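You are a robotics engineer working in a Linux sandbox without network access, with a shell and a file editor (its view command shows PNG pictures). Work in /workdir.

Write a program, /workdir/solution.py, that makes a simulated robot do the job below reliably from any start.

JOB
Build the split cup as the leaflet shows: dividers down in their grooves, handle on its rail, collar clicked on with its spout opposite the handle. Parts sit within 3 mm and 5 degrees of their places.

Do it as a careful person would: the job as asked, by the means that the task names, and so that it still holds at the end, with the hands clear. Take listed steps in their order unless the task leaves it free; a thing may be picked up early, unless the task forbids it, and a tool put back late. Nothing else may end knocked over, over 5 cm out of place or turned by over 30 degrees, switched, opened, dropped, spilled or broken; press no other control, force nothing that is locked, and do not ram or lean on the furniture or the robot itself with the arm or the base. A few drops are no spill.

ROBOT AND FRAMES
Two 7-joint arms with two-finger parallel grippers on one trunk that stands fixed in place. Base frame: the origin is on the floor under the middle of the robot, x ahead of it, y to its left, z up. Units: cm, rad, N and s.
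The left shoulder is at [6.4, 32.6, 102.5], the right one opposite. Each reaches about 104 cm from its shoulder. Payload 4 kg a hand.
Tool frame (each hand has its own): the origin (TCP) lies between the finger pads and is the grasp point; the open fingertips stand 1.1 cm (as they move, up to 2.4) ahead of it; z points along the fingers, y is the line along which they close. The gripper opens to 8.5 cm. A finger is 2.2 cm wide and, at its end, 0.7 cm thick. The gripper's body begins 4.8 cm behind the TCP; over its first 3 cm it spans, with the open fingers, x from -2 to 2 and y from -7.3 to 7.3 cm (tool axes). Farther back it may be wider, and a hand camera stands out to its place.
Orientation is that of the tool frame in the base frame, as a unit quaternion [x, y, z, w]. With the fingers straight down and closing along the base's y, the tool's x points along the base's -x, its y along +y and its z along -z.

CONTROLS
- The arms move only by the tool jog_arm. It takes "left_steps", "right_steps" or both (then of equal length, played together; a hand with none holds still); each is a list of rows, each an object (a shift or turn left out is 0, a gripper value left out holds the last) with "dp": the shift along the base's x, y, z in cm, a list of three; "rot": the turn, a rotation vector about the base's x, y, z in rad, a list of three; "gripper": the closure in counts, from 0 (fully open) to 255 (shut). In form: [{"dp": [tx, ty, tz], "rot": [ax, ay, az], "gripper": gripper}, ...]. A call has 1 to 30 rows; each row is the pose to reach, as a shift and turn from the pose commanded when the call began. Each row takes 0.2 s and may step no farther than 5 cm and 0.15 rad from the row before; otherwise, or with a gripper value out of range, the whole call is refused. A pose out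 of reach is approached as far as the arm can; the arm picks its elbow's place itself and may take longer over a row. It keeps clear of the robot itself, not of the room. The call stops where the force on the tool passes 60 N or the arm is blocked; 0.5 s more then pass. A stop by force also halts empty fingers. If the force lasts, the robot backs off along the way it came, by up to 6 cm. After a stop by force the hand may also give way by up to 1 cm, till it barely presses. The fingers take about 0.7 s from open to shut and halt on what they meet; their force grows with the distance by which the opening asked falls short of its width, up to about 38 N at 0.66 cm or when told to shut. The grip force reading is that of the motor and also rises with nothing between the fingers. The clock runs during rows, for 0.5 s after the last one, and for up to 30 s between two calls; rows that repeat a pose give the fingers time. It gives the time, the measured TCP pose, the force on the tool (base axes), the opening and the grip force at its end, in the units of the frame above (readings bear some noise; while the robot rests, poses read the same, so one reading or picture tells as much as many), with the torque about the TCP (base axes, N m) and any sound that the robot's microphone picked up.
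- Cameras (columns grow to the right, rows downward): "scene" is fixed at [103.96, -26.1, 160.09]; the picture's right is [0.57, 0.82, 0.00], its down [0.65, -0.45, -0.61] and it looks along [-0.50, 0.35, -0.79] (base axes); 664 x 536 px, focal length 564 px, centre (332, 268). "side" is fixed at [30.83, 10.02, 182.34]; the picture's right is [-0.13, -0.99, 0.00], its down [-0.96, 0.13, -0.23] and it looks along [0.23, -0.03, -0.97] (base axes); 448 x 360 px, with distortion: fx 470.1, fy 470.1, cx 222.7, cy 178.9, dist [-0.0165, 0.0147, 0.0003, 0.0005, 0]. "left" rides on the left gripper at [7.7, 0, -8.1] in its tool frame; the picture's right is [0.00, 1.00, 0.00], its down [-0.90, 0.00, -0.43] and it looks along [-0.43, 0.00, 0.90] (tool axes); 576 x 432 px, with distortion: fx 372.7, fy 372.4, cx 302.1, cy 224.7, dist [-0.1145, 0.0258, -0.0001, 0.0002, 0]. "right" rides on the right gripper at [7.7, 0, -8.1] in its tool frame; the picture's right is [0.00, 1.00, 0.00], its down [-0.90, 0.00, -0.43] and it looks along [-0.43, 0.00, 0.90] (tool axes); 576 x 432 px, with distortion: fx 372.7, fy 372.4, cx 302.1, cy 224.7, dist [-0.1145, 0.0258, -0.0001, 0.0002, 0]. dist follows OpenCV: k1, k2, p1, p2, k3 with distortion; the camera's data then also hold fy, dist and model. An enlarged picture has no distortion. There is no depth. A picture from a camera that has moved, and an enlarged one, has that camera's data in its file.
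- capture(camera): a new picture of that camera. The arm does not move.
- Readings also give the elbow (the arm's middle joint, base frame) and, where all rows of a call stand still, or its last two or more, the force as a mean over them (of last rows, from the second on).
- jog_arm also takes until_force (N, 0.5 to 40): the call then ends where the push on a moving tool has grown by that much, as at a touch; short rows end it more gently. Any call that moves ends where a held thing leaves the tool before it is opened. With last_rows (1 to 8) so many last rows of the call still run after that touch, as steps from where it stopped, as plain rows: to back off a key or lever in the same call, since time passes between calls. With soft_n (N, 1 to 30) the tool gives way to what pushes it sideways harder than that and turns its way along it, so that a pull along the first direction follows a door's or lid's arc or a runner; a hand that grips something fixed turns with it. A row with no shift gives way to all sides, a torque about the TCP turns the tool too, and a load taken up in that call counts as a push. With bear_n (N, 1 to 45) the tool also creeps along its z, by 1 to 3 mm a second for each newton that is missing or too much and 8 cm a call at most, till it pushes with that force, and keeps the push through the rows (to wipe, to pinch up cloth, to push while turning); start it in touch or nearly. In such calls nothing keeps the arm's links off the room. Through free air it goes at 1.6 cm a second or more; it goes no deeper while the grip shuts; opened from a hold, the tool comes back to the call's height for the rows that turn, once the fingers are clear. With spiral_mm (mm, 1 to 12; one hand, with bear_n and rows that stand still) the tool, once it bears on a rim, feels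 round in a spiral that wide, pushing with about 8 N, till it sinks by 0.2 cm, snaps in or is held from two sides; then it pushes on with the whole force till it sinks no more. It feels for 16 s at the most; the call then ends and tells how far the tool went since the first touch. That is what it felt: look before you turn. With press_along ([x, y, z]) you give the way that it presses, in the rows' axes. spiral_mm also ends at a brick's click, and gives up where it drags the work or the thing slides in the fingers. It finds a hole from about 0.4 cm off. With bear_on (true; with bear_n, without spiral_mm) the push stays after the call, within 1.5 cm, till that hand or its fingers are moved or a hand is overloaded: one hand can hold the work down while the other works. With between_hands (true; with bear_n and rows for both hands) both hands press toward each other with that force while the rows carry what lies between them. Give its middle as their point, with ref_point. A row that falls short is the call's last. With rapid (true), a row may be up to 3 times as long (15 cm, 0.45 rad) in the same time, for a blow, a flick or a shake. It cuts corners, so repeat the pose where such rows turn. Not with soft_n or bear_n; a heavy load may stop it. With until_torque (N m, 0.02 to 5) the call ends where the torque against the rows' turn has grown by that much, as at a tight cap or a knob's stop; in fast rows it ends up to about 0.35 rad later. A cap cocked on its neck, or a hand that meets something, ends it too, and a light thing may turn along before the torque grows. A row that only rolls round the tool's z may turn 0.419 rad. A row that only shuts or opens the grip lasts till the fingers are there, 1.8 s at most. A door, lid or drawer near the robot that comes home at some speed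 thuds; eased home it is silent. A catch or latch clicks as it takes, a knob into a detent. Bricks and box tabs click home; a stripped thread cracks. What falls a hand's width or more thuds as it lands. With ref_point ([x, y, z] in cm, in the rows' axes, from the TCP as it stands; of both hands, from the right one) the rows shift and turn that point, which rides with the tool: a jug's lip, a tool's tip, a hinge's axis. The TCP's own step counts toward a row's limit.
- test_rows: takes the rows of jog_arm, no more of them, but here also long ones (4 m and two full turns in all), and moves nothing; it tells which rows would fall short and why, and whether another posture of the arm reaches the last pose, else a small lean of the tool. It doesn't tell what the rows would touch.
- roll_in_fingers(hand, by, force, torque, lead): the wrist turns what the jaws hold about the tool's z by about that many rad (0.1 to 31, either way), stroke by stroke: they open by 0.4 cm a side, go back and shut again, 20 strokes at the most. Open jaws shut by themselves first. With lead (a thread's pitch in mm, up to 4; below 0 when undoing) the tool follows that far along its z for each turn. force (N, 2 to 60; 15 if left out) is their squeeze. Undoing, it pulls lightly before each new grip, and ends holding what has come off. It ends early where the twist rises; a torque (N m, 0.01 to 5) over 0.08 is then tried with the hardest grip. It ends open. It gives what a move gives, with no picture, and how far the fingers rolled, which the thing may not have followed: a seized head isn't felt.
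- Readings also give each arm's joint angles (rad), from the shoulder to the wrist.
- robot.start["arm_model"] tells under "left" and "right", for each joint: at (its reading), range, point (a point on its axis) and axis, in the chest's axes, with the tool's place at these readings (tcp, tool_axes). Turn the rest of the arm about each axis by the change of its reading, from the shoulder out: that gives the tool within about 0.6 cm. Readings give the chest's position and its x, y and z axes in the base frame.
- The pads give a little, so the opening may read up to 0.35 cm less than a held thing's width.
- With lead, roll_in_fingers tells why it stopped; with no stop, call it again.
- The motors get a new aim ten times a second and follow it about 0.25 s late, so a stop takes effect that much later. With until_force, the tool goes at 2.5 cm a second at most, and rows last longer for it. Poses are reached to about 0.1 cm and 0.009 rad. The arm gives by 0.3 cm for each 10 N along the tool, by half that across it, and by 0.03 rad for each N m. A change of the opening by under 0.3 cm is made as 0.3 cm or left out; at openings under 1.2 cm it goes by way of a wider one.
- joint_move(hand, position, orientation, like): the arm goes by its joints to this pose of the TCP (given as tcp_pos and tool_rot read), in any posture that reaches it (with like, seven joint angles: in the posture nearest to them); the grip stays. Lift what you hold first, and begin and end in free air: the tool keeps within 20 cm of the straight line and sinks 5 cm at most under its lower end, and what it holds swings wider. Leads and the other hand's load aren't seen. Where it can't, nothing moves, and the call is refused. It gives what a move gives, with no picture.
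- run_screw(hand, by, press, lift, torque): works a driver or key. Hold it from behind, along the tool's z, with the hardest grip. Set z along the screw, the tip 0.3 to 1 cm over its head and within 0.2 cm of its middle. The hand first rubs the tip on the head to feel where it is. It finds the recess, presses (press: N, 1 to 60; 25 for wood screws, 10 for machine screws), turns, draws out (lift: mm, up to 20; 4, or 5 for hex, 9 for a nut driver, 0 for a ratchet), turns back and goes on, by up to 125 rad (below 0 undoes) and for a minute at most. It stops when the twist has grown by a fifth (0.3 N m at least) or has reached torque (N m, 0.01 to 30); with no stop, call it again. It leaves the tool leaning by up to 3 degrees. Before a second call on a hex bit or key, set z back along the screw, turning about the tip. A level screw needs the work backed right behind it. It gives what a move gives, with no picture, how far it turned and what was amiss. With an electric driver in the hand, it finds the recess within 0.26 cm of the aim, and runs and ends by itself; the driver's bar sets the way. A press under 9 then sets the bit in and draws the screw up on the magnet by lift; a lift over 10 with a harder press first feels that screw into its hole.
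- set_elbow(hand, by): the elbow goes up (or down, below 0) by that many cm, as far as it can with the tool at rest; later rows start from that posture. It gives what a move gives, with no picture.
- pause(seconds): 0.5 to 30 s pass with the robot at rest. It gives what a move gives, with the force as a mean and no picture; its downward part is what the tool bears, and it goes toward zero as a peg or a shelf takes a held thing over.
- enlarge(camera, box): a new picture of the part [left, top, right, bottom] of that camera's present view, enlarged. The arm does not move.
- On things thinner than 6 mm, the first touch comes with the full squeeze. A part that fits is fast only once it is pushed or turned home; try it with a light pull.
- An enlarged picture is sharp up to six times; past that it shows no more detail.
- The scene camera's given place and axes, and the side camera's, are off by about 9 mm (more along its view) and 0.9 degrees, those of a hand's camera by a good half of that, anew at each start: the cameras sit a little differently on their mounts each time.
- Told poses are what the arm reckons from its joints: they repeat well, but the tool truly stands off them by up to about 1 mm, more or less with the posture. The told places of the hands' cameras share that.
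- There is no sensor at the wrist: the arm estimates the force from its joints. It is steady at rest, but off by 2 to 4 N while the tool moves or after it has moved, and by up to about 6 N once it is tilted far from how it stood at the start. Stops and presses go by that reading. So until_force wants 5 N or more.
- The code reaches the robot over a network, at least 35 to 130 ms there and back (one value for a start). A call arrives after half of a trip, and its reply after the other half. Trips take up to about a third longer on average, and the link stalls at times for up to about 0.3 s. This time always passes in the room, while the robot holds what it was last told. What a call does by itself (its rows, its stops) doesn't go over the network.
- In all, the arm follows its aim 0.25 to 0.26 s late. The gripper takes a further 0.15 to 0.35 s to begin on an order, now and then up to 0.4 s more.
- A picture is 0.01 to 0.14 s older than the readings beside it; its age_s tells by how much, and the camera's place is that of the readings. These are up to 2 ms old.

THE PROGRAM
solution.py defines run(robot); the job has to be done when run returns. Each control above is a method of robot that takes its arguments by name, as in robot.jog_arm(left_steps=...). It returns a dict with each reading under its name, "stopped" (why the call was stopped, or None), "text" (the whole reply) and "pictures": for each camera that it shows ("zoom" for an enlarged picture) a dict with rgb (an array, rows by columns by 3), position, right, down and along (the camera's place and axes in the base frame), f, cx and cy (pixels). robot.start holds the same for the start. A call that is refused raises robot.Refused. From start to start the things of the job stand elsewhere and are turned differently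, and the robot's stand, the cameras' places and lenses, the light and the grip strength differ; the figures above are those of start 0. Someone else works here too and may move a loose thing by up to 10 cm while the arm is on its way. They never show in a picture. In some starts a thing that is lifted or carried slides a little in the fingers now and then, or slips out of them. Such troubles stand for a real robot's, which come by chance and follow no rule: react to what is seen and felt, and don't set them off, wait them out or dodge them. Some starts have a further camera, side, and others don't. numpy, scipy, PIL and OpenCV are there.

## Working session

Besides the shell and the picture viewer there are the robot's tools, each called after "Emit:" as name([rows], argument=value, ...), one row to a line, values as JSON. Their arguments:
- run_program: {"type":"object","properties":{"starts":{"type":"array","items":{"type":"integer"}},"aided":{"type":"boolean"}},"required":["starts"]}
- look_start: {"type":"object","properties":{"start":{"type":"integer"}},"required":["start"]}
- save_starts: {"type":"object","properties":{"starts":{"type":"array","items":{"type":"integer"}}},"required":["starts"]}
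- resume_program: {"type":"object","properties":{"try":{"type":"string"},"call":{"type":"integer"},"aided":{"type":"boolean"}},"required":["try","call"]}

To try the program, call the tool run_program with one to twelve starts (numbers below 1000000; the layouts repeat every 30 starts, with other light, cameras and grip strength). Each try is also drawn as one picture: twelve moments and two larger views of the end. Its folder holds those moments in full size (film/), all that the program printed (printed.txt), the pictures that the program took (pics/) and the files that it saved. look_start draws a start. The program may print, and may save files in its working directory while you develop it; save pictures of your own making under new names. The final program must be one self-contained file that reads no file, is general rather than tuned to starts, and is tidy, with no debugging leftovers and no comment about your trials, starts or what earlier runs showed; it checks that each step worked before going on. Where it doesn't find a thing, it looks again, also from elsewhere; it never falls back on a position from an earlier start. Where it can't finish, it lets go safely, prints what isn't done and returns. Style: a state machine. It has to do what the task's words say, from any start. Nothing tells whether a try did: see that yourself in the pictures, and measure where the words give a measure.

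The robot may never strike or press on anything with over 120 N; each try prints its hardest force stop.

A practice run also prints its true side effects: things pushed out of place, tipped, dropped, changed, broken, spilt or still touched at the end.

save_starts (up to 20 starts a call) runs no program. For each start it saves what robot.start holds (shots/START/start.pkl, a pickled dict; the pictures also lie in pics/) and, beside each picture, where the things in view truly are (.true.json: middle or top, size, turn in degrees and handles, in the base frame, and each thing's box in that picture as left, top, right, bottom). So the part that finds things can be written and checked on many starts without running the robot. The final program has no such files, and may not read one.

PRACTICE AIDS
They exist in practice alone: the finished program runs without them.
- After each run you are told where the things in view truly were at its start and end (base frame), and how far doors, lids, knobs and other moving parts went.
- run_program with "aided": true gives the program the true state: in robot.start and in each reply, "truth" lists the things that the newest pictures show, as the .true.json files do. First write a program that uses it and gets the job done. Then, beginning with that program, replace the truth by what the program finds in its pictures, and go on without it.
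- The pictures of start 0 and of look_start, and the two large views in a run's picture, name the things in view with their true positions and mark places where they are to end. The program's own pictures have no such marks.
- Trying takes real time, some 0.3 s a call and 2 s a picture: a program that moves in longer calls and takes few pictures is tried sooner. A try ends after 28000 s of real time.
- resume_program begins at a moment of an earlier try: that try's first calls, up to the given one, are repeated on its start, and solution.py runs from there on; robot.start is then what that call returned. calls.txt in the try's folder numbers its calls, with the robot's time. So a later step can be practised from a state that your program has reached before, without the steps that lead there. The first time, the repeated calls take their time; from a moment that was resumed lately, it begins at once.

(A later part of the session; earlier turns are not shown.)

```bash
cd /workdir && cat src/f_arm.py src/g_things.py
```

```text
# ---------------------------------------------------------------- the arms

UPPER_ARM, FOREARM, WRIST_TO_TCP = 42.08, 31.44, 30.95
REACH, LEAST_BEND, MOST_BEND, MOST_ROLL = 72.8, 0.28, 1.95, 2.85
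OPEN, SHUT, FINGER_HALF = 8.52, 0.0, 1.1
BACK_OFF = 4.0


class Setback(Exception):
    """A step did not work out; the state machine looks again and tries anew."""


class NoWay(Setback):
    """No clear route leads to where an arm should go."""


class Link:
    """The robot and its latest readings."""

    def __init__(self, robot):
        self.robot = robot
        self.readings = robot.start
        self.snapped = False

    def call(self, control, **arguments):
        try:
            reply = getattr(self.robot, control)(**arguments)
        except self.robot.Refused as refusal:
            raise Setback(f"{control} was refused: {refusal}") from refusal
        if "t" in reply:
            self.readings = reply
        self.snapped |= any(line.startswith("heard") and ("snap" in line or "click" in line)
                            for line in reply["text"].splitlines())
        return reply


class Arm:
    def __init__(self, link, name):
        self.link, self.name = link, name
        start = link.robot.start
        self.side = 1 if name == "left" else -1
        self.shoulder = np.add(start["chest position"], start["arm_model"][name]["point"][1])
        self.mount = Mount()
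        self.lens = start["pictures"][name]
        self.tool_to_camera = inverse(self.frame) @ View(self.lens, self.mount).told
        self.aim = self.frame  # the pose last commanded
        self.load = self.grasp = self.in_hand = self.least_gap = self.taken_from = None

    def reading(self, key):
        return np.array(self.link.readings[f"{self.name}_{key}"], float)

    @property
    def frame(self):
        return pose(self.reading("tcp_pos"), Rotation.from_quat(self.reading("tool_rot")).as_rotvec())

    @property
    def gap(self):
        return float(self.reading("finger_gap"))

    def bearing(self, point):
        return heading_of(point - self.shoulder)

    def limbs(self, frame):
        """Elbow, at its highest, and wrist at a tool pose."""
        wrist = apply(frame, (0, 0, -WRIST_TO_TCP))
        stretch, line = np.linalg.norm(wrist - self.shoulder), unit(wrist - self.shoulder)
        along = min((UPPER_ARM ** 2 - FOREARM ** 2 + stretch ** 2) / (2 * stretch), UPPER_ARM - 0.01)
        across = unit(UP - line * line[2]) * math.sqrt(UPPER_ARM ** 2 - along ** 2)
        return self.shoulder + line * along + across, wrist

    def hand_at(self, frames, gap=None):
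        """Spheres that cover the hand, and points on its load, at all these tool poses."""
        spheres = hand_spheres(self.gap if gap is None else gap)
        if self.load:
            outline = apply(self.in_hand, self.load.outline)
            spheres = np.vstack([spheres, np.c_[outline, np.zeros(len(outline))]])
        return np.concatenate([np.c_[apply(frame, spheres[:, :3]), spheres[:, 3]] for frame in frames])

    def limb_spheres(self, elbow, wrist):
        points = np.vstack([np.linspace(self.shoulder, elbow, 7), np.linspace(elbow, wrist, 7)])
        return np.c_[points, np.full(len(points), 6.0)]

    def posture(self, frame):
        """Wrist's distance from the shoulder, its bend and its roll (0 in mid-range) at a pose."""
        elbow, wrist = self.limbs(frame)
        forearm = unit(wrist - elbow) @ frame[:3, :3]
        return np.linalg.norm(wrist - self.shoulder), math.acos(forearm[2]), -heading_of(forearm)

    def strain(self, frame):
        """0 for an easy pose, rising to 1 at the arm's limits and beyond 1 past them."""
        stretch, bend, roll = self.posture(frame)
        return max(0.0, 1 + (stretch - REACH) / 4, 1 + (28 - stretch) / 4,
                   1 + (LEAST_BEND - bend) / 0.25, 1 + (bend - MOST_BEND) / 0.25,
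                   1 + (abs(roll) - MOST_ROLL) / 0.4)

    def within_reach(self, frame):
        """The pose, drawn level toward the shoulder as far as the arm needs."""
        *level, rise = apply(frame, (0, 0, -WRIST_TO_TCP)) - self.shoulder
        excess = math.hypot(*level) - math.sqrt(max(0, (REACH - 0.5) ** 2 - rise ** 2))
        return pose(-max(0, excess) * toward(heading_of(level))) @ frame

    def legs(self, waypoints, pace):
        """The poses of each leg of a route, the hand twisting the way round that the wrist allows."""
        legs, start, roll = [], self.aim, self.side * self.reading("joint angles")[6]
        roll += wrap(self.posture(start)[2] - roll)
        for target in waypoints:
            ways = []
            for turns in (0, 1, -1):
                poses = straight(start, target, pace, turns)
                rolls = np.unwrap([self.posture(frame)[2] for frame in [start] + poses])
                ways.append((poses, roll + rolls[-1] - rolls[0]))
            poses, roll = min(ways, key=lambda way: max(abs(way[1]), math.pi))
            legs.append(poses)
            start = target
        return legs

    def rows(self, poses):
        rows, last = [], np.zeros(3)
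        for frame in poses:
            turn = rotvec(frame @ inverse(self.aim))
            last = min((turn + 2 * math.pi * k * unit(turn) for k in (0, -1, 1)),
                       key=lambda same: np.linalg.norm(same - last))
            rows.append({"dp": (frame[:3, 3] - self.aim[:3, 3]).tolist(), "rot": last.tolist()})
        return {f"{self.name}_steps": rows}

    def can_follow(self, legs):
        """Whether all poses are in reach without the wrist passing through its straight posture."""
        if not legs:
            return True
        stretches, bends, _ = zip(*map(self.posture, sum(legs, [self.aim])))
        if min(bends) < min(LEAST_BEND, bends[0], bends[-1]) - 0.05 or max(stretches) > REACH + 1.5:
            return False
        poses = [frame for leg in legs for frame in leg[::-5][::-1]]
        return "every row is in reach" in self.link.call("test_rows", **self.rows(poses[-30:]))["text"]

    def follow(self, poses, **options):
        """Runs the poses as rows. Returns whether the arm was stopped on the way."""
        for first in range(0, len(poses), 20):
            chunk = poses[first:first + 20]
            reply = self.link.call("jog_arm", **self.rows(chunk), **options)
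            distance, angle = apart(self.frame, chunk[-1])
            cut_short = reply["stopped"] or "out of reach" in reply["text"]
            adrift = not options and (distance > 0.17 or angle > 0.014)
            self.aim = self.frame if cut_short or adrift else chunk[-1]
            self.check_load(reply["stopped"] or "")
            if cut_short:
                return bool(reply["stopped"])
        return False

    def check_load(self, stop):
        if self.load:
            self.load.frame = self.frame @ self.in_hand
            if self.gap < self.least_gap or "left the tool" in stop:
                lost, self.load = self.load, None
                raise Setback(f"the {lost.name} has slipped out of the fingers")

    def go(self, poses):
        """Runs the poses through free air and makes sure that the tool is at the last one."""
        target = poses[-1]
        stopped = self.follow(poses)
        if not stopped and self.aim is not target and apart(self.frame, target)[0] < 1.5:
            stopped = self.follow(straight(self.aim, target, 1.0))
        distance, angle = apart(self.frame, target)
        if stopped or distance > 0.5 or angle > 0.04:
            raise Setback(f"the {self.name} arm did not get to {target[:3, 3].round()}")

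    def move(self, target, pace=4.0):
        self.go(straight(self.aim, target, pace))

    def feel(self, target, force, pace=0.5):
        """Moves until the push has grown by `force`. Returns whether it met something."""
        return self.follow(straight(self.aim, target, pace), until_force=force)

    def raise_elbow(self):
        sag = self.limbs(self.frame)[0][2] - self.reading("elbow")[2]
        if sag > 3:
            self.link.call("set_elbow", hand=self.name, by=float(sag))

    def unfold(self):
        position, orientation = [40, 24 * self.side, 110], [0, 1, 0, 0]
        self.link.call("joint_move", hand=self.name, position=position, orientation=orientation,
                       like=[0.2 * self.side, 0.3, -0.2, 1.4, 0.1, 1.45, 2.6])
        self.aim = tool_down(position, 0)

    def grip(self, gap):
        counts = round(np.interp(gap, (0, 0.56, 1.85, 5.24, OPEN), (255, 240, 200, 100, 0)))
        self.link.call("jog_arm", **{f"{self.name}_steps": [{"gripper": counts}] * 3})

    def back_off(self):
        self.move(self.within_reach(self.aim @ shift(z=-BACK_OFF)), pace=1.5)

    def release(self):
        self.load = None
        self.grip(self.gap + 1.0)
        self.back_off()

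    def box_round(self, points):
        """The part of the camera's view, in its pixels, that holds these points."""
        local = apply(inverse(self.frame @ self.tool_to_camera @ self.mount.error), points)
        flat = np.clip(local[:, :2] / np.maximum(local[:, 2:], 1.0), -1, 1)
        squared = (flat ** 2).sum(1, keepdims=True)
        k1, k2 = self.lens.get("dist", (0, 0))[:2]
        pixels = self.lens["f"] * flat * (1 + k1 * squared + k2 * squared ** 2)
        pixels += (self.lens["cx"], self.lens["cy"])
        full = np.array(self.lens["rgb"].shape[1::-1], float)
        low, high = np.clip(pixels.min(0), 0, full), np.clip(pixels.max(0), 0, full)
        size = full * np.clip(((high - low) / full).max(), 1 / 6, 1)
        corner = np.clip((low + high - size) / 2, 0, full - size)
        return [int(v) for v in (*corner, *(corner + size))]

    def picture(self, points=None):
        """An enlarged picture of these points, or of the whole view."""
        height, width = self.lens["rgb"].shape[:2]
        box = [0, 0, width, height] if points is None else self.box_round(points)
        return self.link.call("enlarge", camera=self.name, box=box)["pictures"]["zoom"]


# ---------------------------------------------------------------- the things of the job

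@dataclass(eq=False)
class Grasp:
    """A tool pose in a thing's frame; `held` is that pose once the fingers have squared it."""

    frame: np.ndarray
    held: np.ndarray
    width: float
    opening: float
    cost: float


def grasps_at(point, closing, approach, width, opening, depth, pitches, leans=(0,), cost=0.0):
    """Grasps whose fingertips go `depth` past the point, pitched about the closing line."""
    result = []
    for flip, pitch, lean in itertools.product((1, -1), pitches, leans):
        y, z = flip * np.array(closing, float), np.array(approach, float)
        pad = pose(point, rotvec(np.c_[np.cross(y, z), y, z]))
        tool = spin(y=rad(pitch)) @ shift(z=depth - fingertip(width))
        result.append(Grasp(pad @ spin(x=rad(lean)) @ tool, pad @ tool, width, opening,
                            cost + (pitch / 20) ** 2 + (lean / 4) ** 2))
    return result


@dataclass(eq=False)
class Thing:
    name: str
    tint: str
    shape: Shape
    grasps: list
    seat: np.ndarray = None  # its place in the cup's frame; the cup's own is on the table
    entry: float = 0.0  # how far above its seat it first meets the cup
    standoff: float = 0.0  # how far it keeps off the cup's wall on the way there
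    drop: float = 0.0  # how far above its seat the fingers have to let go of it
    twins: tuple = (np.eye(4),)  # the turns that leave it looking the same
    lies: tuple = (np.eye(4),)  # the ways in which it can rest, standing first
    pinches: list = ()  # grasps that lift it when it has fallen over, to hand it to the other hand
    end_pinches: list = ()  # grasps that only move it out of a tight spot
    touches: list = ()  # poses of the fingertips on it, to slide it along the table
    frame: np.ndarray = None  # where it was last seen
    missed: np.ndarray = None  # where it was last looked for in vain, or could not be taken
    seated: bool = False

    def __post_init__(self):
        corners = self.shape.corners()
        self.model = [Edges(self.shape)]
        self.middle = (corners.min(0) + corners.max(0)) / 2
        self.box = np.array(list(itertools.product(*zip(corners.min(0), corners.max(0)))))
        self.outline = self.shape.points[::max(1, len(self.shape.points) // 60)]

    @property
    def centre(self):
        return apply(self.frame, self.middle)

    def resting(self, turned, z):
        """The pose, turned like this, that is centred on the origin and rests at height z."""
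        x, y, _ = apply(turned, self.middle)
        return shift(-x, -y, z - apply(turned, self.shape.corners())[:, 2].min()) @ turned

    def distinct(self, frames):
        """The first few of the poses that are turned clearly apart from each other."""
        kept = []
        for frame in frames:
            if len(kept) < 10 and all(apart(frame @ twin, other)[1] > rad(20)
                                      for twin in self.twins for other in kept):
                kept.append(frame)
        return kept


def make_cup():
    grasps = []
    for angle in (90, 75, 105, -90, -75, -105):
        out = toward(rad(angle))
        wall = out * (CUP_INNER + CUP_OUTER) / 2 + UP * (CUP_HEIGHT - 1)
        grasps += grasps_at(wall, out, -UP, 0.4, 1.5, 1.3, (0, 12, -12, 24, -24),
                            cost=abs(abs(angle) - 90) / 30)
    return Thing("cup", "white", cup_shape(), grasps)


def flat_pinches(x, z, closing, width, rolls=(0,), cost=0.0):
    """Grasps over two opposite edges of a lying divider, centred on this point of its face.

    The hand is always pitched, so that the pads' corners get down beside the thin edges.
    """
    pinches = []
    for face, pitch, roll in itertools.product((1, -1), (10, -10, 20, -20, 30, -30), rolls):
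        axes, span = spin(z=rad(roll))[:3, :3], width * math.cos(rad(roll))
        point = (x, face * (DIVIDER_HALF + FINGER_HALF * math.sin(rad(abs(pitch)))), z)
        pinches += grasps_at(point, axes @ closing, -face * axes[:, 1], span, min(span + 0.9, OPEN),
                             width / 2 * math.sin(rad(abs(roll))), (pitch,),
                             cost=cost + (abs(pitch) - 10) / 8 + abs(roll) / 3)
    return pinches


def tab_grasps():
    """Grasps over the tab's faces or edges; in a tight spot, only its very end is taken."""
    tab, thickness, across = UP * (DIVIDER_HEIGHT - 1.1), 2 * DIVIDER_HALF, 2 * TAB_HALF
    grasps = grasps_at(tab, (0, 1, 0), -UP, thickness, 2.0, 1.2, (0, 10, -10, 20, -20))
    grasps += grasps_at(tab, (1, 0, 0), -UP, across, 4.2, 1.1, (0, 8, -8, 16, -16, 24, -24), cost=1.5)
    for aside in (0, 0.7, -0.7):
        grasps += grasps_at(tab + (1.5 * aside, 0, 0), (0, 1, 0), -UP, thickness, 1.4, 0.3,
                            (0, 20, -20, 40, -40), (0, 10, -10), cost=4 + abs(aside))
        grasps += grasps_at(tab + (0, aside, 0), (1, 0, 0), -UP, across, 3.5, 0.3,
                            (0, 16, -16, 32, -32, 45, -45), (0, 10, -10), cost=5 + abs(aside))
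    return grasps


def side_pinches(width):
    """Grasps of a fallen divider that leave its tab free for the other hand."""
    pinches = []
    for z, cost in ((3.5, 0), (1.8, 0.6), (5.2, 0.6)):
        pinches += flat_pinches(0, z, (1, 0, 0), width, (0, 15, -15), cost)
        for k in (1, -1):
            pinches += grasps_at((k * (width / 2 - 1.1), 0, z), (0, 1, 0), (-k, 0, 0), 2 * DIVIDER_HALF,
                                 2.0, 0.0, (0, 15, -15, 30, -30), (0, 15, -15), cost)
    return [pinch for pinch in pinches if apply(pinch.frame, HAND_CAMERA)[2] < DIVIDER_HEIGHT + 2]


def end_pinches(width):
    """Grasps of a fallen divider from its foot to a shoulder, or over its tab's edges."""
    pinches = flat_pinches(0, DIVIDER_HEIGHT - 1.1, (1, 0, 0), 2 * TAB_HALF, cost=2)
    for k in (1, -1):
        pinches += flat_pinches(k * (TAB_HALF + FINGER_HALF + 0.25), DIVIDER_SHOULDER / 2, UP,
                                DIVIDER_SHOULDER)
    return [pinch for pinch in pinches if abs(pinch.frame[0, 3]) < width / 2 - 0.3]


def face_touches():
    """Both fingertips, a little apart, on the face of a lying divider."""
    touches = []
    for face, z, turn, pitch in itertools.product((1, -1), (2, 4, 6), range(0, 180, 30), (0, 20, -20, 40, -40)):
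        point = (0, face * (DIVIDER_HALF + FINGER_HALF * math.sin(rad(abs(pitch))) + 0.1), z)
        touches += grasps_at(point, spin(y=rad(turn))[:3, 0], (0, -face, 0), 2.0, 2.0, 0, (pitch,),
                             cost=abs(z - 4) / 2)
    return touches


def make_divider(colour, side):
    width = DIVIDER_WIDTHS[colour]
    lies = [spin(x=rad(tilt)) for tilt in (0, 90, 25, 50, 72, 108)]
    lies += [spin(x=rad(90)) @ spin(z=rad(roll)) for roll in (20, -20, 55, -55)]
    lies += [spin(y=rad(turn)) for turn in (25, 55, 90)]
    return Thing(f"{colour} divider", colour, divider_shape(colour), tab_grasps(),
                 seat=shift(y=side * GROOVES[colour], z=CUP_FLOOR), entry=CUP_HEIGHT - CUP_FLOOR,
                 twins=(np.eye(4), spin(z=math.pi)), lies=tuple(lies),
                 pinches=side_pinches(width), end_pinches=end_pinches(width), touches=face_touches())


def make_handle():
    grasps = grasps_at((2.3, 0, 3.9), (0, 1, 0), -UP, 1.6, 3.4, 1.3,
                       (0, 10, -10, 20, -20, 30, -30, 45, -45), (0, 5, -5, 10, -10))
    grasps += grasps_at((1.65, 0, 3.8), (1, 0, 0), -UP, 4.2, 6.0, 1.0, (0, 15, -15, 30, -30), cost=1)
    grasps += grasps_at((0.1, 0, 4.2), (0, 1, 0), -UP, 2.08, 3.6, 0.8, (45, -45), cost=2)
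    for side, slant in itertools.product((1, -1), (25, 35, 45, 55, 65)):
        approach = np.array([0, -side * math.sin(rad(slant)), -math.cos(rad(slant))])
        grasps += grasps_at((1.65, 0, 3.0) - approach * 0.9, (1, 0, 0), approach, 4.2, 5.6, 0.6, (0,),
                            cost=2 + abs(slant - 45) / 20)
    pitches, leans, ends = (0, 15, -15, 30, -30), (0, 10, -10, 20, -20), []
    for k in (1, -1):
        for x, z, closing, width in ((1.65, 2.5, (1, 0, 0), 4.2), (1.65, 2.5, UP, 4.9), (3.35, 2.5, (1, 0, 0), 0.9),
                                     (0.05, 2.5, (1, 0, 0), 1.0)):
            ends += grasps_at((x, -0.35 * k, z), closing, (0, k, 0), width, width + 1.0, 0.4, pitches, leans)
        ends += grasps_at((1.65 - 1.4 * k, 0, 2.5), (0, 1, 0), (k, 0, 0), 1.84 + 0.24 * k, 3.4, 0.8, pitches, leans)
    over = shift(z=HANDLE_HEIGHT) @ spin(x=math.pi)
    return Thing("handle", "purple", handle_shape(), grasps, seat=shift(RAIL_X, 0, RAIL_FOOT),
                 entry=RAIL_TOP - RAIL_FOOT, standoff=0.3, twins=(np.eye(4), over),
                 lies=(np.eye(4), spin(x=rad(90)), spin(y=rad(90)), spin(y=rad(-90))), end_pinches=ends)


def make_collar():
    grasps = []
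    for angle in (180, 160, 200, 140, 220, 120, 240, 60, 300):
        out = toward(rad(angle))
        for pitch in (0, 10, -10, 20, -20):
            point = out * 4.4 + UP * (1.4 + FINGER_HALF * math.sin(rad(abs(pitch))))
            grasps += grasps_at(point, out, -UP, 0.9, 2.2, 0.8, (pitch,), cost=abs(angle - 180) / 60)
    return Thing("collar", "grey", collar_shape(), grasps, entry=COLLAR_SKIRT, drop=0.55,
                 seat=shift(z=CUP_HEIGHT - COLLAR_SKIRT) @ spin(z=math.pi))


def collar_presses(angle):
    """Poses of the shut hand, leaning outward, with its tips on the collar's wall at this angle."""
    touch = toward(angle) * COLLAR_OUTER + UP * COLLAR_HEIGHT
    return [(tool_down(touch, angle + math.pi, rad(lean)) @ spin(x=rad(tilt))
             @ shift(y=-0.65 * np.sign(tilt), z=-fingertip(SHUT)), ((lean - 18) / 10) ** 2 + (tilt / 15) ** 2)
            for lean in (13, 18, 25) for tilt in (0, 10, -10, 20, -20, 30, -30)]
```

```bash
cd /workdir && cat src/h_bench.py src/a_geom.py
```

```text
# ---------------------------------------------------------------- the bench: what stands where

BOARD_THICKNESS, LEAFLET_HEIGHT = 0.9, 29.0
SLOT_TOP, SLOT_HALF, LIFT = 3.3, (2.7, 1.4), 5.2
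SAFE_DEPTH = 12.5  # how far from the table's edge a falling part stays on the table
TABLE_HEIGHTS = range(68, 85)
SEATED_SPREAD = (0.1, 0.1, 0.1, 1e-4, 1e-4, 0.02)
SIGHT = np.array([-math.sin(rad(21)), 0.0, math.cos(rad(21))])


class Bench:
    """The table and all on it, and moves and viewpoints that keep clear of them."""

    def __init__(self, link):
        self.link = link
        self.arms = [Arm(link, "left"), Arm(link, "right")]
        self.cup, self.handle, self.collar = make_cup(), make_handle(), make_collar()
        self.dividers = [make_divider(colour, side) for colour in GROOVES for side in (1, -1)]
        self.parts = self.dividers + [self.handle, self.collar]
        self.table = max(TABLE_HEIGHTS)
        self.edge = self.leaflet = self.grid = self.wood = None
        self.slots = []  # the poses of the blocks in which the dividers stand at first

    def other(self, arm):
        return self.arms[arm is self.arms[0]]

    def bodies(self, but=()):
        things = [t for t in [self.cup] + self.parts if t.frame is not None and t not in but]
        return [(thing.shape, thing.frame) for thing in things]

    def look_alikes(self, part):
        return self.bodies(but=[t for t in [self.cup] + self.parts if t is part or t.tint != part.tint])

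    def is_over_cup(self, point):
        return math.dist(point[:2], self.cup.frame[:2, 3]) < CUP_OUTER + 1

    def set_cup(self, frame):
        self.cup.frame = frame
        for part in self.parts:
            if part.seated:
                part.frame = frame @ part.seat

    def cup_model(self, *groups):
        """These groups of the cup's edges, each for itself, and the parts that sit on it."""
        return ([Edges(self.cup.shape, (group,)) for group in groups]
                + [Edges(part.shape, (BODY,), part.seat) for part in self.parts if part.seated])

    def fit_cup(self, views, guess, groups, spread, spans, **options):
        """Fits the cup, with the parts that sit on it, and keeps the result as its pose."""
        self.set_cup(guess)
        self.block(views, self.bodies())
        frame, agreement = fit(self.cup_model(*groups), views, guess, spread, spans, **options)
        self.set_cup(frame)
        self.block(views, self.bodies())
        return frame, agreement

    def shows_seated(self, views, part):
        """Whether the pictures show the part in its place on the cup."""
        seat = self.cup.frame @ part.seat
        frame, agreement = fit(part.model, views, seat, SEATED_SPREAD, (0.3, 0.15, 0.1))
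        telling = [Edges(part.shape, (SPOUT,))] if part is self.collar else part.model
        agreement = min(agreement, agreement_at(telling, views, frame))
        note("check", part.name, round(agreement, 2), mdesc(inverse(seat) @ frame), off(part, frame))
        aside, above = np.split((inverse(seat) @ frame)[:3, 3], [2])
        return (agreement > 0.5 and np.linalg.norm(aside) < 0.25 and abs(above[0]) < 0.3
                and apart(seat, frame)[1] < rad(3))

    def floor(self, points):
        """The height of the table, or of a board or slot block on it, under each point."""
        if self.wood is None:
            return self.table + BOARD_THICKNESS
        cells = np.round((points[:, :2] - self.grid.low) / self.grid.cell).astype(int)
        cells = np.clip(cells, 0, self.grid.size - 1)
        heights = BOARD_THICKNESS * self.wood[cells[:, 0], cells[:, 1]]
        for slot in self.slots:
            heights[(np.abs(apply(inverse(slot), points)[:, :2]) < SLOT_HALF).all(1)] = SLOT_TOP
        return self.table + heights

    def room(self, points, but=()):
        """How far each point is from the leaflet, what lies behind it, and all things."""
        room = np.full(len(points), np.inf)
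        if self.leaflet:
            normal, offset = self.leaflet
            room = np.maximum(points @ normal + offset, points[:, 2] - self.table - LEAFLET_HEIGHT)
        for shape, frame in self.bodies(but):
            local = apply(inverse(frame), points)
            near = np.linalg.norm(local, axis=1) < 24
            if near.any():
                room[near] = np.minimum(room[near], shape.distance(local[near]))
        return room

    def clearances(self, arm, frames, gap=None, but=()):
        """The least room that the hand and its load have at these poses: to things, and under them."""
        spheres = arm.hand_at(frames, gap)
        points, radii = spheres[:, :3], spheres[:, 3]
        return ((self.room(points, (arm.load, *but)) - radii).min(),
                (points[:, 2] - self.floor(points) - radii).min())

    def clearance(self, arm, frames, gap=None, but=()):
        return min(self.clearances(arm, frames, gap, but))

    def can_slide(self, thing, target):
        """Whether the lying thing gets to the target pose without meeting a thing or a step."""
        def margins(frames):
            points = np.concatenate([apply(frame, thing.outline) for frame in frames])
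            return np.array([self.room(points, (thing,)).min(), (points[:, 2] - self.floor(points)).min()])

        middle = pose(thing.centre)
        local = inverse(middle) @ thing.frame
        way = [frame @ local for frame in straight(middle, target @ inverse(local), 1.0)]
        return (margins(way) > np.minimum(margins([thing.frame]) - 0.1, (0.1, -0.4))).all()

    def separation(self, arm, frames, gap=None):
        """The least room between the arms at these poses: at either hand, and from limb to limb."""
        other = self.other(arm)
        hand = arm.hand_at(frames, gap)
        limbs = np.concatenate([arm.limb_spheres(*arm.limbs(frame)) for frame in frames])
        their_hand = other.hand_at([other.frame])
        their_limbs = other.limb_spheres(other.reading("elbow"), other.limbs(other.frame)[1])
        return (min(room_between(hand, their_hand), room_between(hand, their_limbs),
                    room_between(limbs, their_hand)), room_between(limbs, their_limbs))

    def reach(self, points):
        """How far each point is from the farther shoulder."""
        return cdist(points, [arm.shoulder for arm in self.arms]).max(1)

    def brink(self, points):
        """A penalty for each point from which a falling part might go over the table's edge."""
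        return (np.maximum(0, self.edge + SAFE_DEPTH - points[:, 0]) / 2.5) ** 2

    def raised(self, arm, frame, height):
        """The pose, lifted to at least this height over the table and kept within reach."""
        return arm.within_reach(shift(z=max(0, self.table + height - frame[2, 3])) @ frame)

    def low_routes(self, arm, target):
        """Routes that keep a load low, and away from the table's edge, for most of the way."""
        def risk(route):
            total = 0
            for a, b in itertools.pairwise(route):
                points, (distance, angle) = np.linspace(a[:3, 3], b[:3, 3], 5), apart(a, b)
                weights = 1 + np.maximum(0, points[:, 2] - lower[2, 3]) / 3 + 2 * self.brink(points)
                total += max(distance, 8 * angle) * weights.mean()
            return total

        lower, upper = sorted((arm.aim, target), key=lambda frame: frame[2, 3])
        routes = [[lower, shift(z=over) @ lower, shift(z=over) @ upper, upper] for over in (0, 1, 2)]
        way = lower[:3, 3] - upper[:3, 3]
        for lane, turn, distance, over in itertools.product(
                (0, 4.2, -4.2), (0, 25, -25, 50, -50), (8, 11, 14), (0, 3)):
            aside = toward(heading_of(way) + rad(turn)) * min(distance, np.linalg.norm(way[:2]))
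            top, foot = pose(aside + UP * over) @ upper, pose(aside + UP * way[2]) @ upper
            along = [lower, shift(x=lane) @ lower, pose(foot[:3, 3], rotvec(lower))]
            routes += [[*along, *turned, top, shift(z=over) @ upper, upper] for turned in ([foot], [])]
        nearest = min(self.edge + 3, lower[0, 3], upper[0, 3])
        routes = [route for route in routes if all(frame[0, 3] >= nearest for frame in route)]
        return [route[1:] if upper is target else route[-2::-1] for route in sorted(routes, key=risk)]

    def high_routes(self, arm, target):
        """Routes that lead over all things, the lowest first."""
        ends = (arm.aim, target)
        for height in (16, 20, 26, 32)[not arm.load:]:
            high = [self.raised(arm, frame, height) for frame in ends]
            yield [*high, target]
            upright = [arm.within_reach(tool_down(frame[:3, 3], heading_of(-frame[:3, 0]))) for frame in high]
            yield [high[0], *upright, high[1], target]
        for drawn in (0.8, 0.6):
            between = (arm.aim[:3, 3] + target[:3, 3]) / 2
            between = arm.shoulder + (between - arm.shoulder) * drawn
            between[2] = self.table + 30
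            turns = [tool_down(between, heading_of(-frame[:3, 0])) for frame in ends]
            yield [self.raised(arm, arm.aim, 26), *turns, self.raised(arm, target, 26), target]

    def find_way(self, arm, target):
        """The legs of the first route that is clear and in reach, or None."""
        def margins(frames):
            return np.array([*self.clearances(arm, frames), self.separation(arm, frames)[0]])

        def clear(routes):
            for route in routes:
                route = [b for a, b in itertools.pairwise([arm.aim, *route]) if max(apart(a, b)) > 0.01]
                if all((margins(leg) > needed).all() for leg in arm.legs(route, pace=1.5)):
                    yield route

        needed = np.minimum(margins([arm.frame]) - 0.2,
                            np.clip(margins([target]) - 0.2, (-0.2, -0.2, 0.5), (2, 2.5, 3)))
        low = clear(self.low_routes(arm, target) if arm.load else [[target]])
        for route in itertools.chain(itertools.islice(low, 12), clear(self.high_routes(arm, target))):
            legs = arm.legs(route, pace=2.0 if arm.load else 4.0)
            if arm.can_follow(legs):
                note("route", arm.load and [(f[:3, 3] - (self.edge, 0, self.table)).round(1).tolist() for f in [arm.aim] + route])
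                return legs
        return None

    def travel(self, arm, target):
        arm.raise_elbow()
        legs = self.find_way(arm, target)
        if legs is None and not arm.load and self.is_parked(self.other(arm)):
            note("untangle", arm.name, arm.reading("joint angles"))
            self.lift_clear(arm, 32)
            if self.clearance(arm, [arm.frame]) > 10:
                arm.unfold()
                legs = self.find_way(arm, target)
        if legs is None:
            raise NoWay(f"no clear way for the {arm.name} arm to {target[:3, 3].round()}")
        for leg in legs:
            arm.go(leg)

    def lift_clear(self, arm, height):
        """Takes the hand straight up out of the work, to this height over the table."""
        if arm.aim[2, 3] < self.table + height:
            arm.follow(straight(arm.aim, self.raised(arm, arm.aim, height), 1.5))

    def lift_both(self, height):
        """Moves both hands up, or down, together. Returns whether they were stopped."""
        targets = [shift(z=height) @ arm.aim for arm in self.arms]
        left, right = (arm.rows([target]) for arm, target in zip(self.arms, targets))
        stopped = self.link.call("jog_arm", **left, **right, until_force=30)["stopped"]
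        for arm, target in zip(self.arms, targets):
            arm.aim = arm.frame if stopped else target
        return bool(stopped)

    def lift_height(self, thing, frame):
        """How far the thing has to rise from this pose to come free of a slot or the cup."""
        if thing is self.cup:
            return 1.5
        local = apply(inverse(self.cup.frame) @ frame, thing.outline)
        on_cup = np.hypot(local[:, 0], local[:, 1]).min() < RAIL_X
        return max(LIFT, on_cup * (CUP_HEIGHT + 1 - local[:, 2].min()))

    def holding_over(self, arm, frame):
        """The tool pose at which the load hangs just free over this pose."""
        return shift(z=self.lift_height(arm.load, frame)) @ frame @ inverse(arm.in_hand)

    def parking(self, arm):
        """Where the arm waits: out at its side, or with a load over the place it came from."""
        if arm.load:
            return self.holding_over(arm, arm.taken_from)
        return tool_down((36, 46 * arm.side, 108), rad(70) * arm.side)

    def is_parked(self, arm):
        return apart(arm.aim, self.parking(arm))[0] < 1

    def park(self, arm):
        if not self.is_parked(arm):
            height = self.holding_over(arm, arm.load.frame)[2, 3] - self.table if arm.load else 17
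            self.lift_clear(arm, min(height, 22))
            self.travel(arm, self.parking(arm))

    def make_way(self, arm):
        """Parks the other arm; if this one bars its way out, this one goes first."""
        other = self.other(arm)
        if not self.is_parked(other) and self.find_way(other, self.parking(other)) is None:
            with contextlib.suppress(Setback):
                self.park(arm)
        self.park(other)

    def withdraw(self):
        """Parks both arms, the one that is deeper in the work last."""
        deeper = min(self.arms, key=lambda arm: self.clearance(arm, [arm.frame]))
        self.make_way(deeper)
        self.park(deeper)

    def viewpoints(self, arm, points, heading, pitch, distance, but):
        """Clear tool poses, the nearest to the wish first, from which the camera sees the points."""
        other, middle = self.other(arm), points.mean(0)
        bodies = self.bodies(but) + [(hand_shape(other.gap), other.frame)]
        wishes = itertools.product(range(-180, 180, 15), range(-40, 41, 10), (0, 4, 8, 14, -4))
        for turn, tip, farther in sorted(
                wishes, key=lambda w: (w[0] / 35) ** 2 + (w[1] / 18) ** 2 + (w[2] / 7) ** 2):
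            frame = tool_down((0, 0, 0), heading + rad(turn), np.clip(pitch + rad(tip), -0.7, 0.9))
            eye = middle - frame[:3, :3] @ SIGHT * (distance + farther)
            frame[:3, 3] = eye - frame[:3, :3] @ arm.tool_to_camera[:3, 3]
            if (arm.strain(frame) < 0.8 and self.clearance(arm, [frame]) > 2.5
                    and min(self.separation(arm, [frame])) > 3.5
                    and in_sight(eye, points, bodies).mean() > 0.7):
                yield frame

    def face(self, arm, points, heading, pitch, distance, but):
        """Takes the camera to a view of the points; the things in `but` may hide some of them."""
        for frame in itertools.islice(self.viewpoints(arm, points, heading, pitch, distance, but), 0, 25, 6):
            with contextlib.suppress(NoWay):
                return self.travel(arm, frame)
        raise Setback(f"the {arm.name} camera has no view of {points.mean(0).round()}")

    def view(self, arm, points=None):
        """A picture from where the arm is, of these points or of all in its sight."""
        hands = [(hand_shape(a.gap), a.frame) for a in (arm, self.other(arm))]
        return View(arm.picture(points), arm.mount, hands + self.bodies())

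    def block(self, views, bodies):
        """Tells the views which bodies, besides the hands, may hide things."""
        for view in views:
            view.blockers = view.blockers[:2] + bodies

    def look(self, arm, thing, heading, pitch, distance, margin=1.5):
        """Takes the camera to a view of the thing and returns its picture."""
        points = apply(thing.frame, thing.outline)
        built = [self.cup] + [part for part in self.parts if part.seated]
        self.face(arm, points, heading, pitch, distance, but=[thing] + built * self.is_over_cup(thing.centre))
        return self.view(arm, surround(points, margin))

    def level_spots(self, radius, but=(), on_wood=False):
        """Points with this much level top round them, and how far each is from other things."""
        spots = []
        for area, z in ((~self.wood, 0), (self.wood, BOARD_THICKNESS))[:1 + on_wood]:
            inner = ndimage.distance_transform_edt(np.pad(area, 1))[1:-1, 1:-1] * self.grid.cell
            keep = (inner > radius)[::2, ::2]
            spots.append(np.c_[self.grid.x[::2, ::2][keep], self.grid.y[::2, ::2][keep],
                               np.full(keep.sum(), self.table + z)])
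        spots = np.vstack(spots)
        slots = [np.linalg.norm(spots - slot[:3, 3], axis=1) - SLOT_HALF[0] for slot in self.slots]
        return spots, np.min([self.room(spots + UP * 2, but), *slots], 0)


def room_between(a, b):
    """The least gap between two sets of spheres."""
    return (cdist(a[:, :3], b[:, :3]) - a[:, 3:] - b[:, 3]).min()


def surround(points, margin):
    return np.concatenate([points + margin * step for step in np.r_[np.eye(3), -np.eye(3)]])


"""Builds the split cup: two teal dividers, two pink ones, the handle, and last the collar.

Things are measured by fitting edge models to the pictures of the hands' cameras. One hand sets
each part in while the other hand's camera watches; both hands press the collar until it clicks.
After any setback, such as a thing that was moved or has slipped, the bench is surveyed anew.
The state machine is the class Job. Lengths are in cm, angles in rad and forces in N.
"""

import contextlib
import itertools
import math
from dataclasses import dataclass
from typing import NamedTuple

import cv2
import numpy as np
from scipy import ndimage
from scipy.spatial import ConvexHull
from scipy.spatial.distance import cdist
from scipy.spatial.transform import Rotation

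# ---------------------------------------------------------------- poses

rad = math.radians
UP = np.array([0.0, 0.0, 1.0])


def unit(v):
    return v / max(np.linalg.norm(v), 1e-12)


def wrap(angle):
    return (angle + math.pi) % (2 * math.pi) - math.pi


def rotvec(matrix):
    return Rotation.from_matrix(matrix[:3, :3]).as_rotvec()


def pose(position=(0, 0, 0), turn=(0, 0, 0)):
    """4x4 pose from a position and a rotation vector."""
    result = np.eye(4)
    result[:3, :3] = Rotation.from_rotvec(np.array(turn, float)).as_matrix()
    result[:3, 3] = position
    return result


def spin(x=0.0, y=0.0, z=0.0):
    return pose(turn=(x, y, z))


def shift(x=0.0, y=0.0, z=0.0):
    return pose((x, y, z))


def inverse(frame):
    return np.linalg.inv(frame)


def apply(frame, points):
    return np.asarray(points, float) @ frame[:3, :3].T + frame[:3, 3]


def apart(a, b):
    """Distance and angle between two poses."""
    return np.linalg.norm(a[:3, 3] - b[:3, 3]), np.linalg.norm(rotvec(inverse(a) @ b))


def heading_of(v):
    return math.atan2(v[1], v[0])


def toward(angle):
    return np.array([math.cos(angle), math.sin(angle), 0.0])


def angle_between(a, b):
    return math.atan2(np.linalg.norm(np.cross(a, b)), np.dot(a, b))


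def swing(a, b):
    """Rotation vector of the shortest turn from direction a to direction b."""
    return unit(np.cross(a, b)) * angle_between(a, b)


def straight(start, target, pace, turns=0):
    """Poses, one for each row, that lead to the target, with so many whole twists on top."""
    lean = swing(start[:3, 2], target[:3, 2])
    twist = rotvec(inverse(pose(turn=lean) @ start) @ target)[2] + 2 * math.pi * turns
    travel = target[:3, 3] - start[:3, 3]
    turning = math.hypot(twist, np.linalg.norm(lean))
    count = max(1, math.ceil(max(np.linalg.norm(travel) / pace, turning / 0.13)))
    return [pose(start[:3, 3] + travel * s, lean * s) @ pose(turn=rotvec(start)) @ spin(z=twist * s)
            for s in np.arange(1, count + 1) / count]


def tool_down(position, heading, pitch=0.0):
    """Fingers down, the camera facing `heading`; pitch swings the fingers that way."""
    return pose(position, (0, 0, heading)) @ spin(y=math.pi - pitch)
```

```bash
cd /workdir && ls; ls -d */047* 2>/dev/null | head -20; cat dev/brief.sh; cat dev/ed.py; cat dev/build.sh; cat dev/tidy.py
```

```text
bak
dev
pics
runs
shots
solution.py
src
start0
runs/047_start101
runs/047_start12
runs/047_start14
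runs/047_start15
runs/047_start16
runs/047_start17
runs/047_start18
runs/047_start19
runs/047_start2
runs/047_start20
runs/047_start22
runs/047_start8
#!/bin/bash
grep -v "coarse\|^\[[0-9]*\] view\|STATE \(survey\|choose\|carry\|recover\|locate\|pick\|inspect\)\|table \|rim \|lifted\|^\[[0-9]*\] $\|\] mount\|   press\|\] cup " /workdir/runs/$1/notes.txt | python3 -c "
import sys,re
for l in sys.stdin:
    l=re.sub(r'\[(\(\d[^\]]*\))\]',lambda m:'max %s of %d'%(max(re.findall(r'[\d.]+',m[1])),m[1].count('(')),l)
    print(re.sub(' +',' ',l.rstrip())[:${2:-170}])"
def sub(p,old,new,cnt=1):
    p='/workdir/src/'+p if '/' not in p else p
    s=open(p).read(); assert s.count(old)>=1,(p,old); open(p,'w').write(s.replace(old,new) if cnt==0 else s.replace(old,new,cnt))
def between(p,a,b,new):
    p='/workdir/src/'+p if '/' not in p else p
    s=open(p).read(); i=s.index(a); j=s.index(b,i) if b else len(s); open(p,'w').write(s[:i]+new+s[j:])
#!/bin/bash
# dev/build.sh [extra files]: development build with recorder
cd /workdir; cat src/[a-z]_*.py "$@" dev/tail.py > solution.py; python3 -m py_compile solution.py && rm -rf __pycache__
"""python3 dev/tidy.py: writes the final solution.py from src without the note lines."""
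import glob,re,ast
text=''.join(open(f).read() for f in sorted(glob.glob('/workdir/src/[a-z]_*.py')))
lines=[l for l in text.split('\n') if not re.match(r'\s*note\(',l)]
text='\n'.join(lines)
text=re.sub(r'\n+(# -{20,})',r'\n\n\n\1',text).rstrip('\n')+'\n'
assert 'note(' not in text
tree=ast.parse(text)
for f in ast.walk(tree):
    if isinstance(f,ast.FunctionDef):
        st={n.id for n in ast.walk(f) if isinstance(n,ast.Name) and isinstance(n.ctx,ast.Store)}|{a.arg for a in f.args.args}
        ld={n.id for n in ast.walk(f) if isinstance(n,ast.Name) and isinstance(n.ctx,ast.Load)}
        if st-ld-{'_','self'}: print('unused in',f.name,st-ld-{'_','self'})
names=re.findall(r'\w+',text)
for n in tree.body:
    for m in ([n]+[b for b in n.body if isinstance(b,ast.FunctionDef)] if isinstance(n,ast.ClassDef) else [n]):
        ids=[m.name] if hasattr(m,'name') else [x.id for x in ast.walk(m) if isinstance(x,ast.Name) and isinstance(x.ctx,ast.Store)] if isinstance(m,ast.Assign) else [a.asname or a.name for a in getattr(m,'names',[])]
        for i in ids:
            if names.count(i)<2 and not i.startswith('__'): print('unused',i)
for i,l in enumerate(text.split('\n')):
    if len(l)>110: print('long',i+1,len(l),l.strip()[:70])
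open('/workdir/solution.py','w').write(text); print(len(text.split('\n')),'lines')
```

```bash
cd /workdir && grep -n "did not go down" -B32 -A14 runs/047_start101/notes.txt | cut -c1-220 | head -90; grep -n setback runs/047_start101/printed.txt
```

```text
72-[89] view 1.0 [65.25  4.83 76.08] yaw -115.0 tilt 0.0 t [ 0.27 -0.02 -1.23] r [-0.18  0.31  0.26]
73-[90] route None
74-[92] view 1.0 [65.24  4.82 76.1 ] yaw -115.0 tilt 0.0 t [ 0.25 -0.01 -1.24] r [-0.19  0.33  0.28]
75-[93] route None
76-[95] view 1.0 [65.25  4.82 76.08] yaw -115.0 tilt 0.0 t [ 0.26 -0.03 -1.23] r [-0.24  0.31  0.33]
77-[95] mount right t [ 0.27 -0.06 -1.22] r [-0.31  0.28  0.42] - [65.25  4.81 76.09] yaw -115.3 tilt 0.0 <off [ 0.   -0.    0.14] -0.3 true tilt 0>
78-[95] STATE choose cup t 153.5
79-[95] STATE locate teal divider t 153.5
80-[96] route None
81-[97] route None
82-[100] route None
83-[104] route None
84-[106] loose teal divider 0.87 [61.28 28.08 76.84] yaw 91.7 tilt 0.1 <off [ 0.07  0.18 -0.06] -0.3 true tilt 0>
85-[106] STATE approach teal divider t 177.4
86-[106] plan left 1.48 grasp t [-0.   0.  10.7] r [  0. 180.   0.] 0.22 goal [66.06  4.43 76.49] yaw 64.7 tilt 0.0 align
87-[108] route None
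88-[110] before grasp 1.0 t [-0.04  0.03  0.01] r [ 0.01  0.01 -0.  ] <off [ 0.04  0.14 -0.04] -0.3 true tilt 0>
89-[111] STATE pick teal divider t 182.8
90-[113] gripped 0.24 29.5 [ 1.9 -1.  -1. ] t [ 0.04 -0.01  0.09] r [-0.1  -0.01 -0.06]
91-[114] lifted 0.24 [ 1.9 -0.8 -2.2]
92-[114] STATE align teal divider t 189.1
93-[115] route [[6.9, 28.0, 16.7], [11.1, 28.0, 16.7], [14.3, 15.1, 16.7], [14.3, 15.1, 22.2], [11.7, 4.4, 22.2]]
94-[121] route None
95-[124] cup 0.87 t [-0.17 -0.02 -0.06] r [0.  0.  0.2] <off [0.06 0.16 0.07] -0.1 true tilt 0>
96-[124] held 1.0 moved t [ 0.08 -0.03  0.19] r [-0.18 -0.14 -0.48] to seat t [-0.12 -0.13 11.23] r [-0.24 -0.24 -0.8 ] <off [0.15 0.12 0.05] 0.1 true tilt 0> [(0.99), (1.0), (1.0)]
97-[128] cup 0.88 t [ 0.02 -0.   -0.06] r [0.   0.   0.03] <off [0.05 0.14 0.08] -0.1 true tilt 0>
98-[128] held 0.97 moved t [-0.07  0.01  0.03] r [-0.    0.11 -0.11] to seat t [-0.01 -0.04  8.51] r [ 0.07 -0.06  0.05] <off [0.14 0.14 0.04] -0.0 true tilt 0> [(0.97), (0.97), (0.97)]
99-[129] STATE insert teal divider t 206.0
100-[131] lower 6.8 (0, 0) t [ 0.   -0.01  6.73] r [ 0.17 -0.12 -0.11] [-0.5 -0.3 -0.8] [ 0.04 -0.22  0.13]
101-[132] lower -0.3 (0, 0) t [-0.02 -0.07  1.94] r [ 0.17 -0.12 -0.11] [-1.2 -0.2  0.4] [ 0.18 -0.14  0.22]
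102-[133] lower -0.3 (0, 0) t [-0.04 -0.2   1.94] r [-0.34 -0.07 -0.05] [-0.8  0.   0.8] [0.03 0.02 0.27]
103-[133] 
104:>> setback in insert: the teal divider did not go down
105-[133] STATE recover teal divider t 215.5
106-[134] route None
107-[135] route None
108-[138] route [[11.8, 4.5, 20.0], [16.8, 10.8, 20.0], [16.8, 10.8, 16.5], [11.1, 28.0, 16.5], [6.9, 28.0, 16.5]]
109-[142] STATE survey teal divider t 228.8
110-[144] route None
111-[148] route None
112-[151] route None
113-[153] rim 0.22936338186264038 [60.4  27.4  84.59]
114-[153] STATE inspect teal divider t 238.7
115-[154] route [[6.9, 28.0, 16.5], [6.9, 28.0, 20.0]]
116-[156] route [[6.9, 28.0, 21.7], [6.9, 28.0, 20.0]]
117-[159] route None
118-[162] route None
1:setback in insert: the teal divider did not go down
2:setback in align: the teal divider is not seen in the fingers
3:setback in recover: the teal divider has slipped out of the fingers
4:setback in hand_over: the left arm did not get to [65. 29. 83.]
5:setback in align: the teal divider has slipped out of the fingers
6:setback in align: the pink divider has slipped out of the fingers
7:setback in locate: the pink divider is not where it was
```

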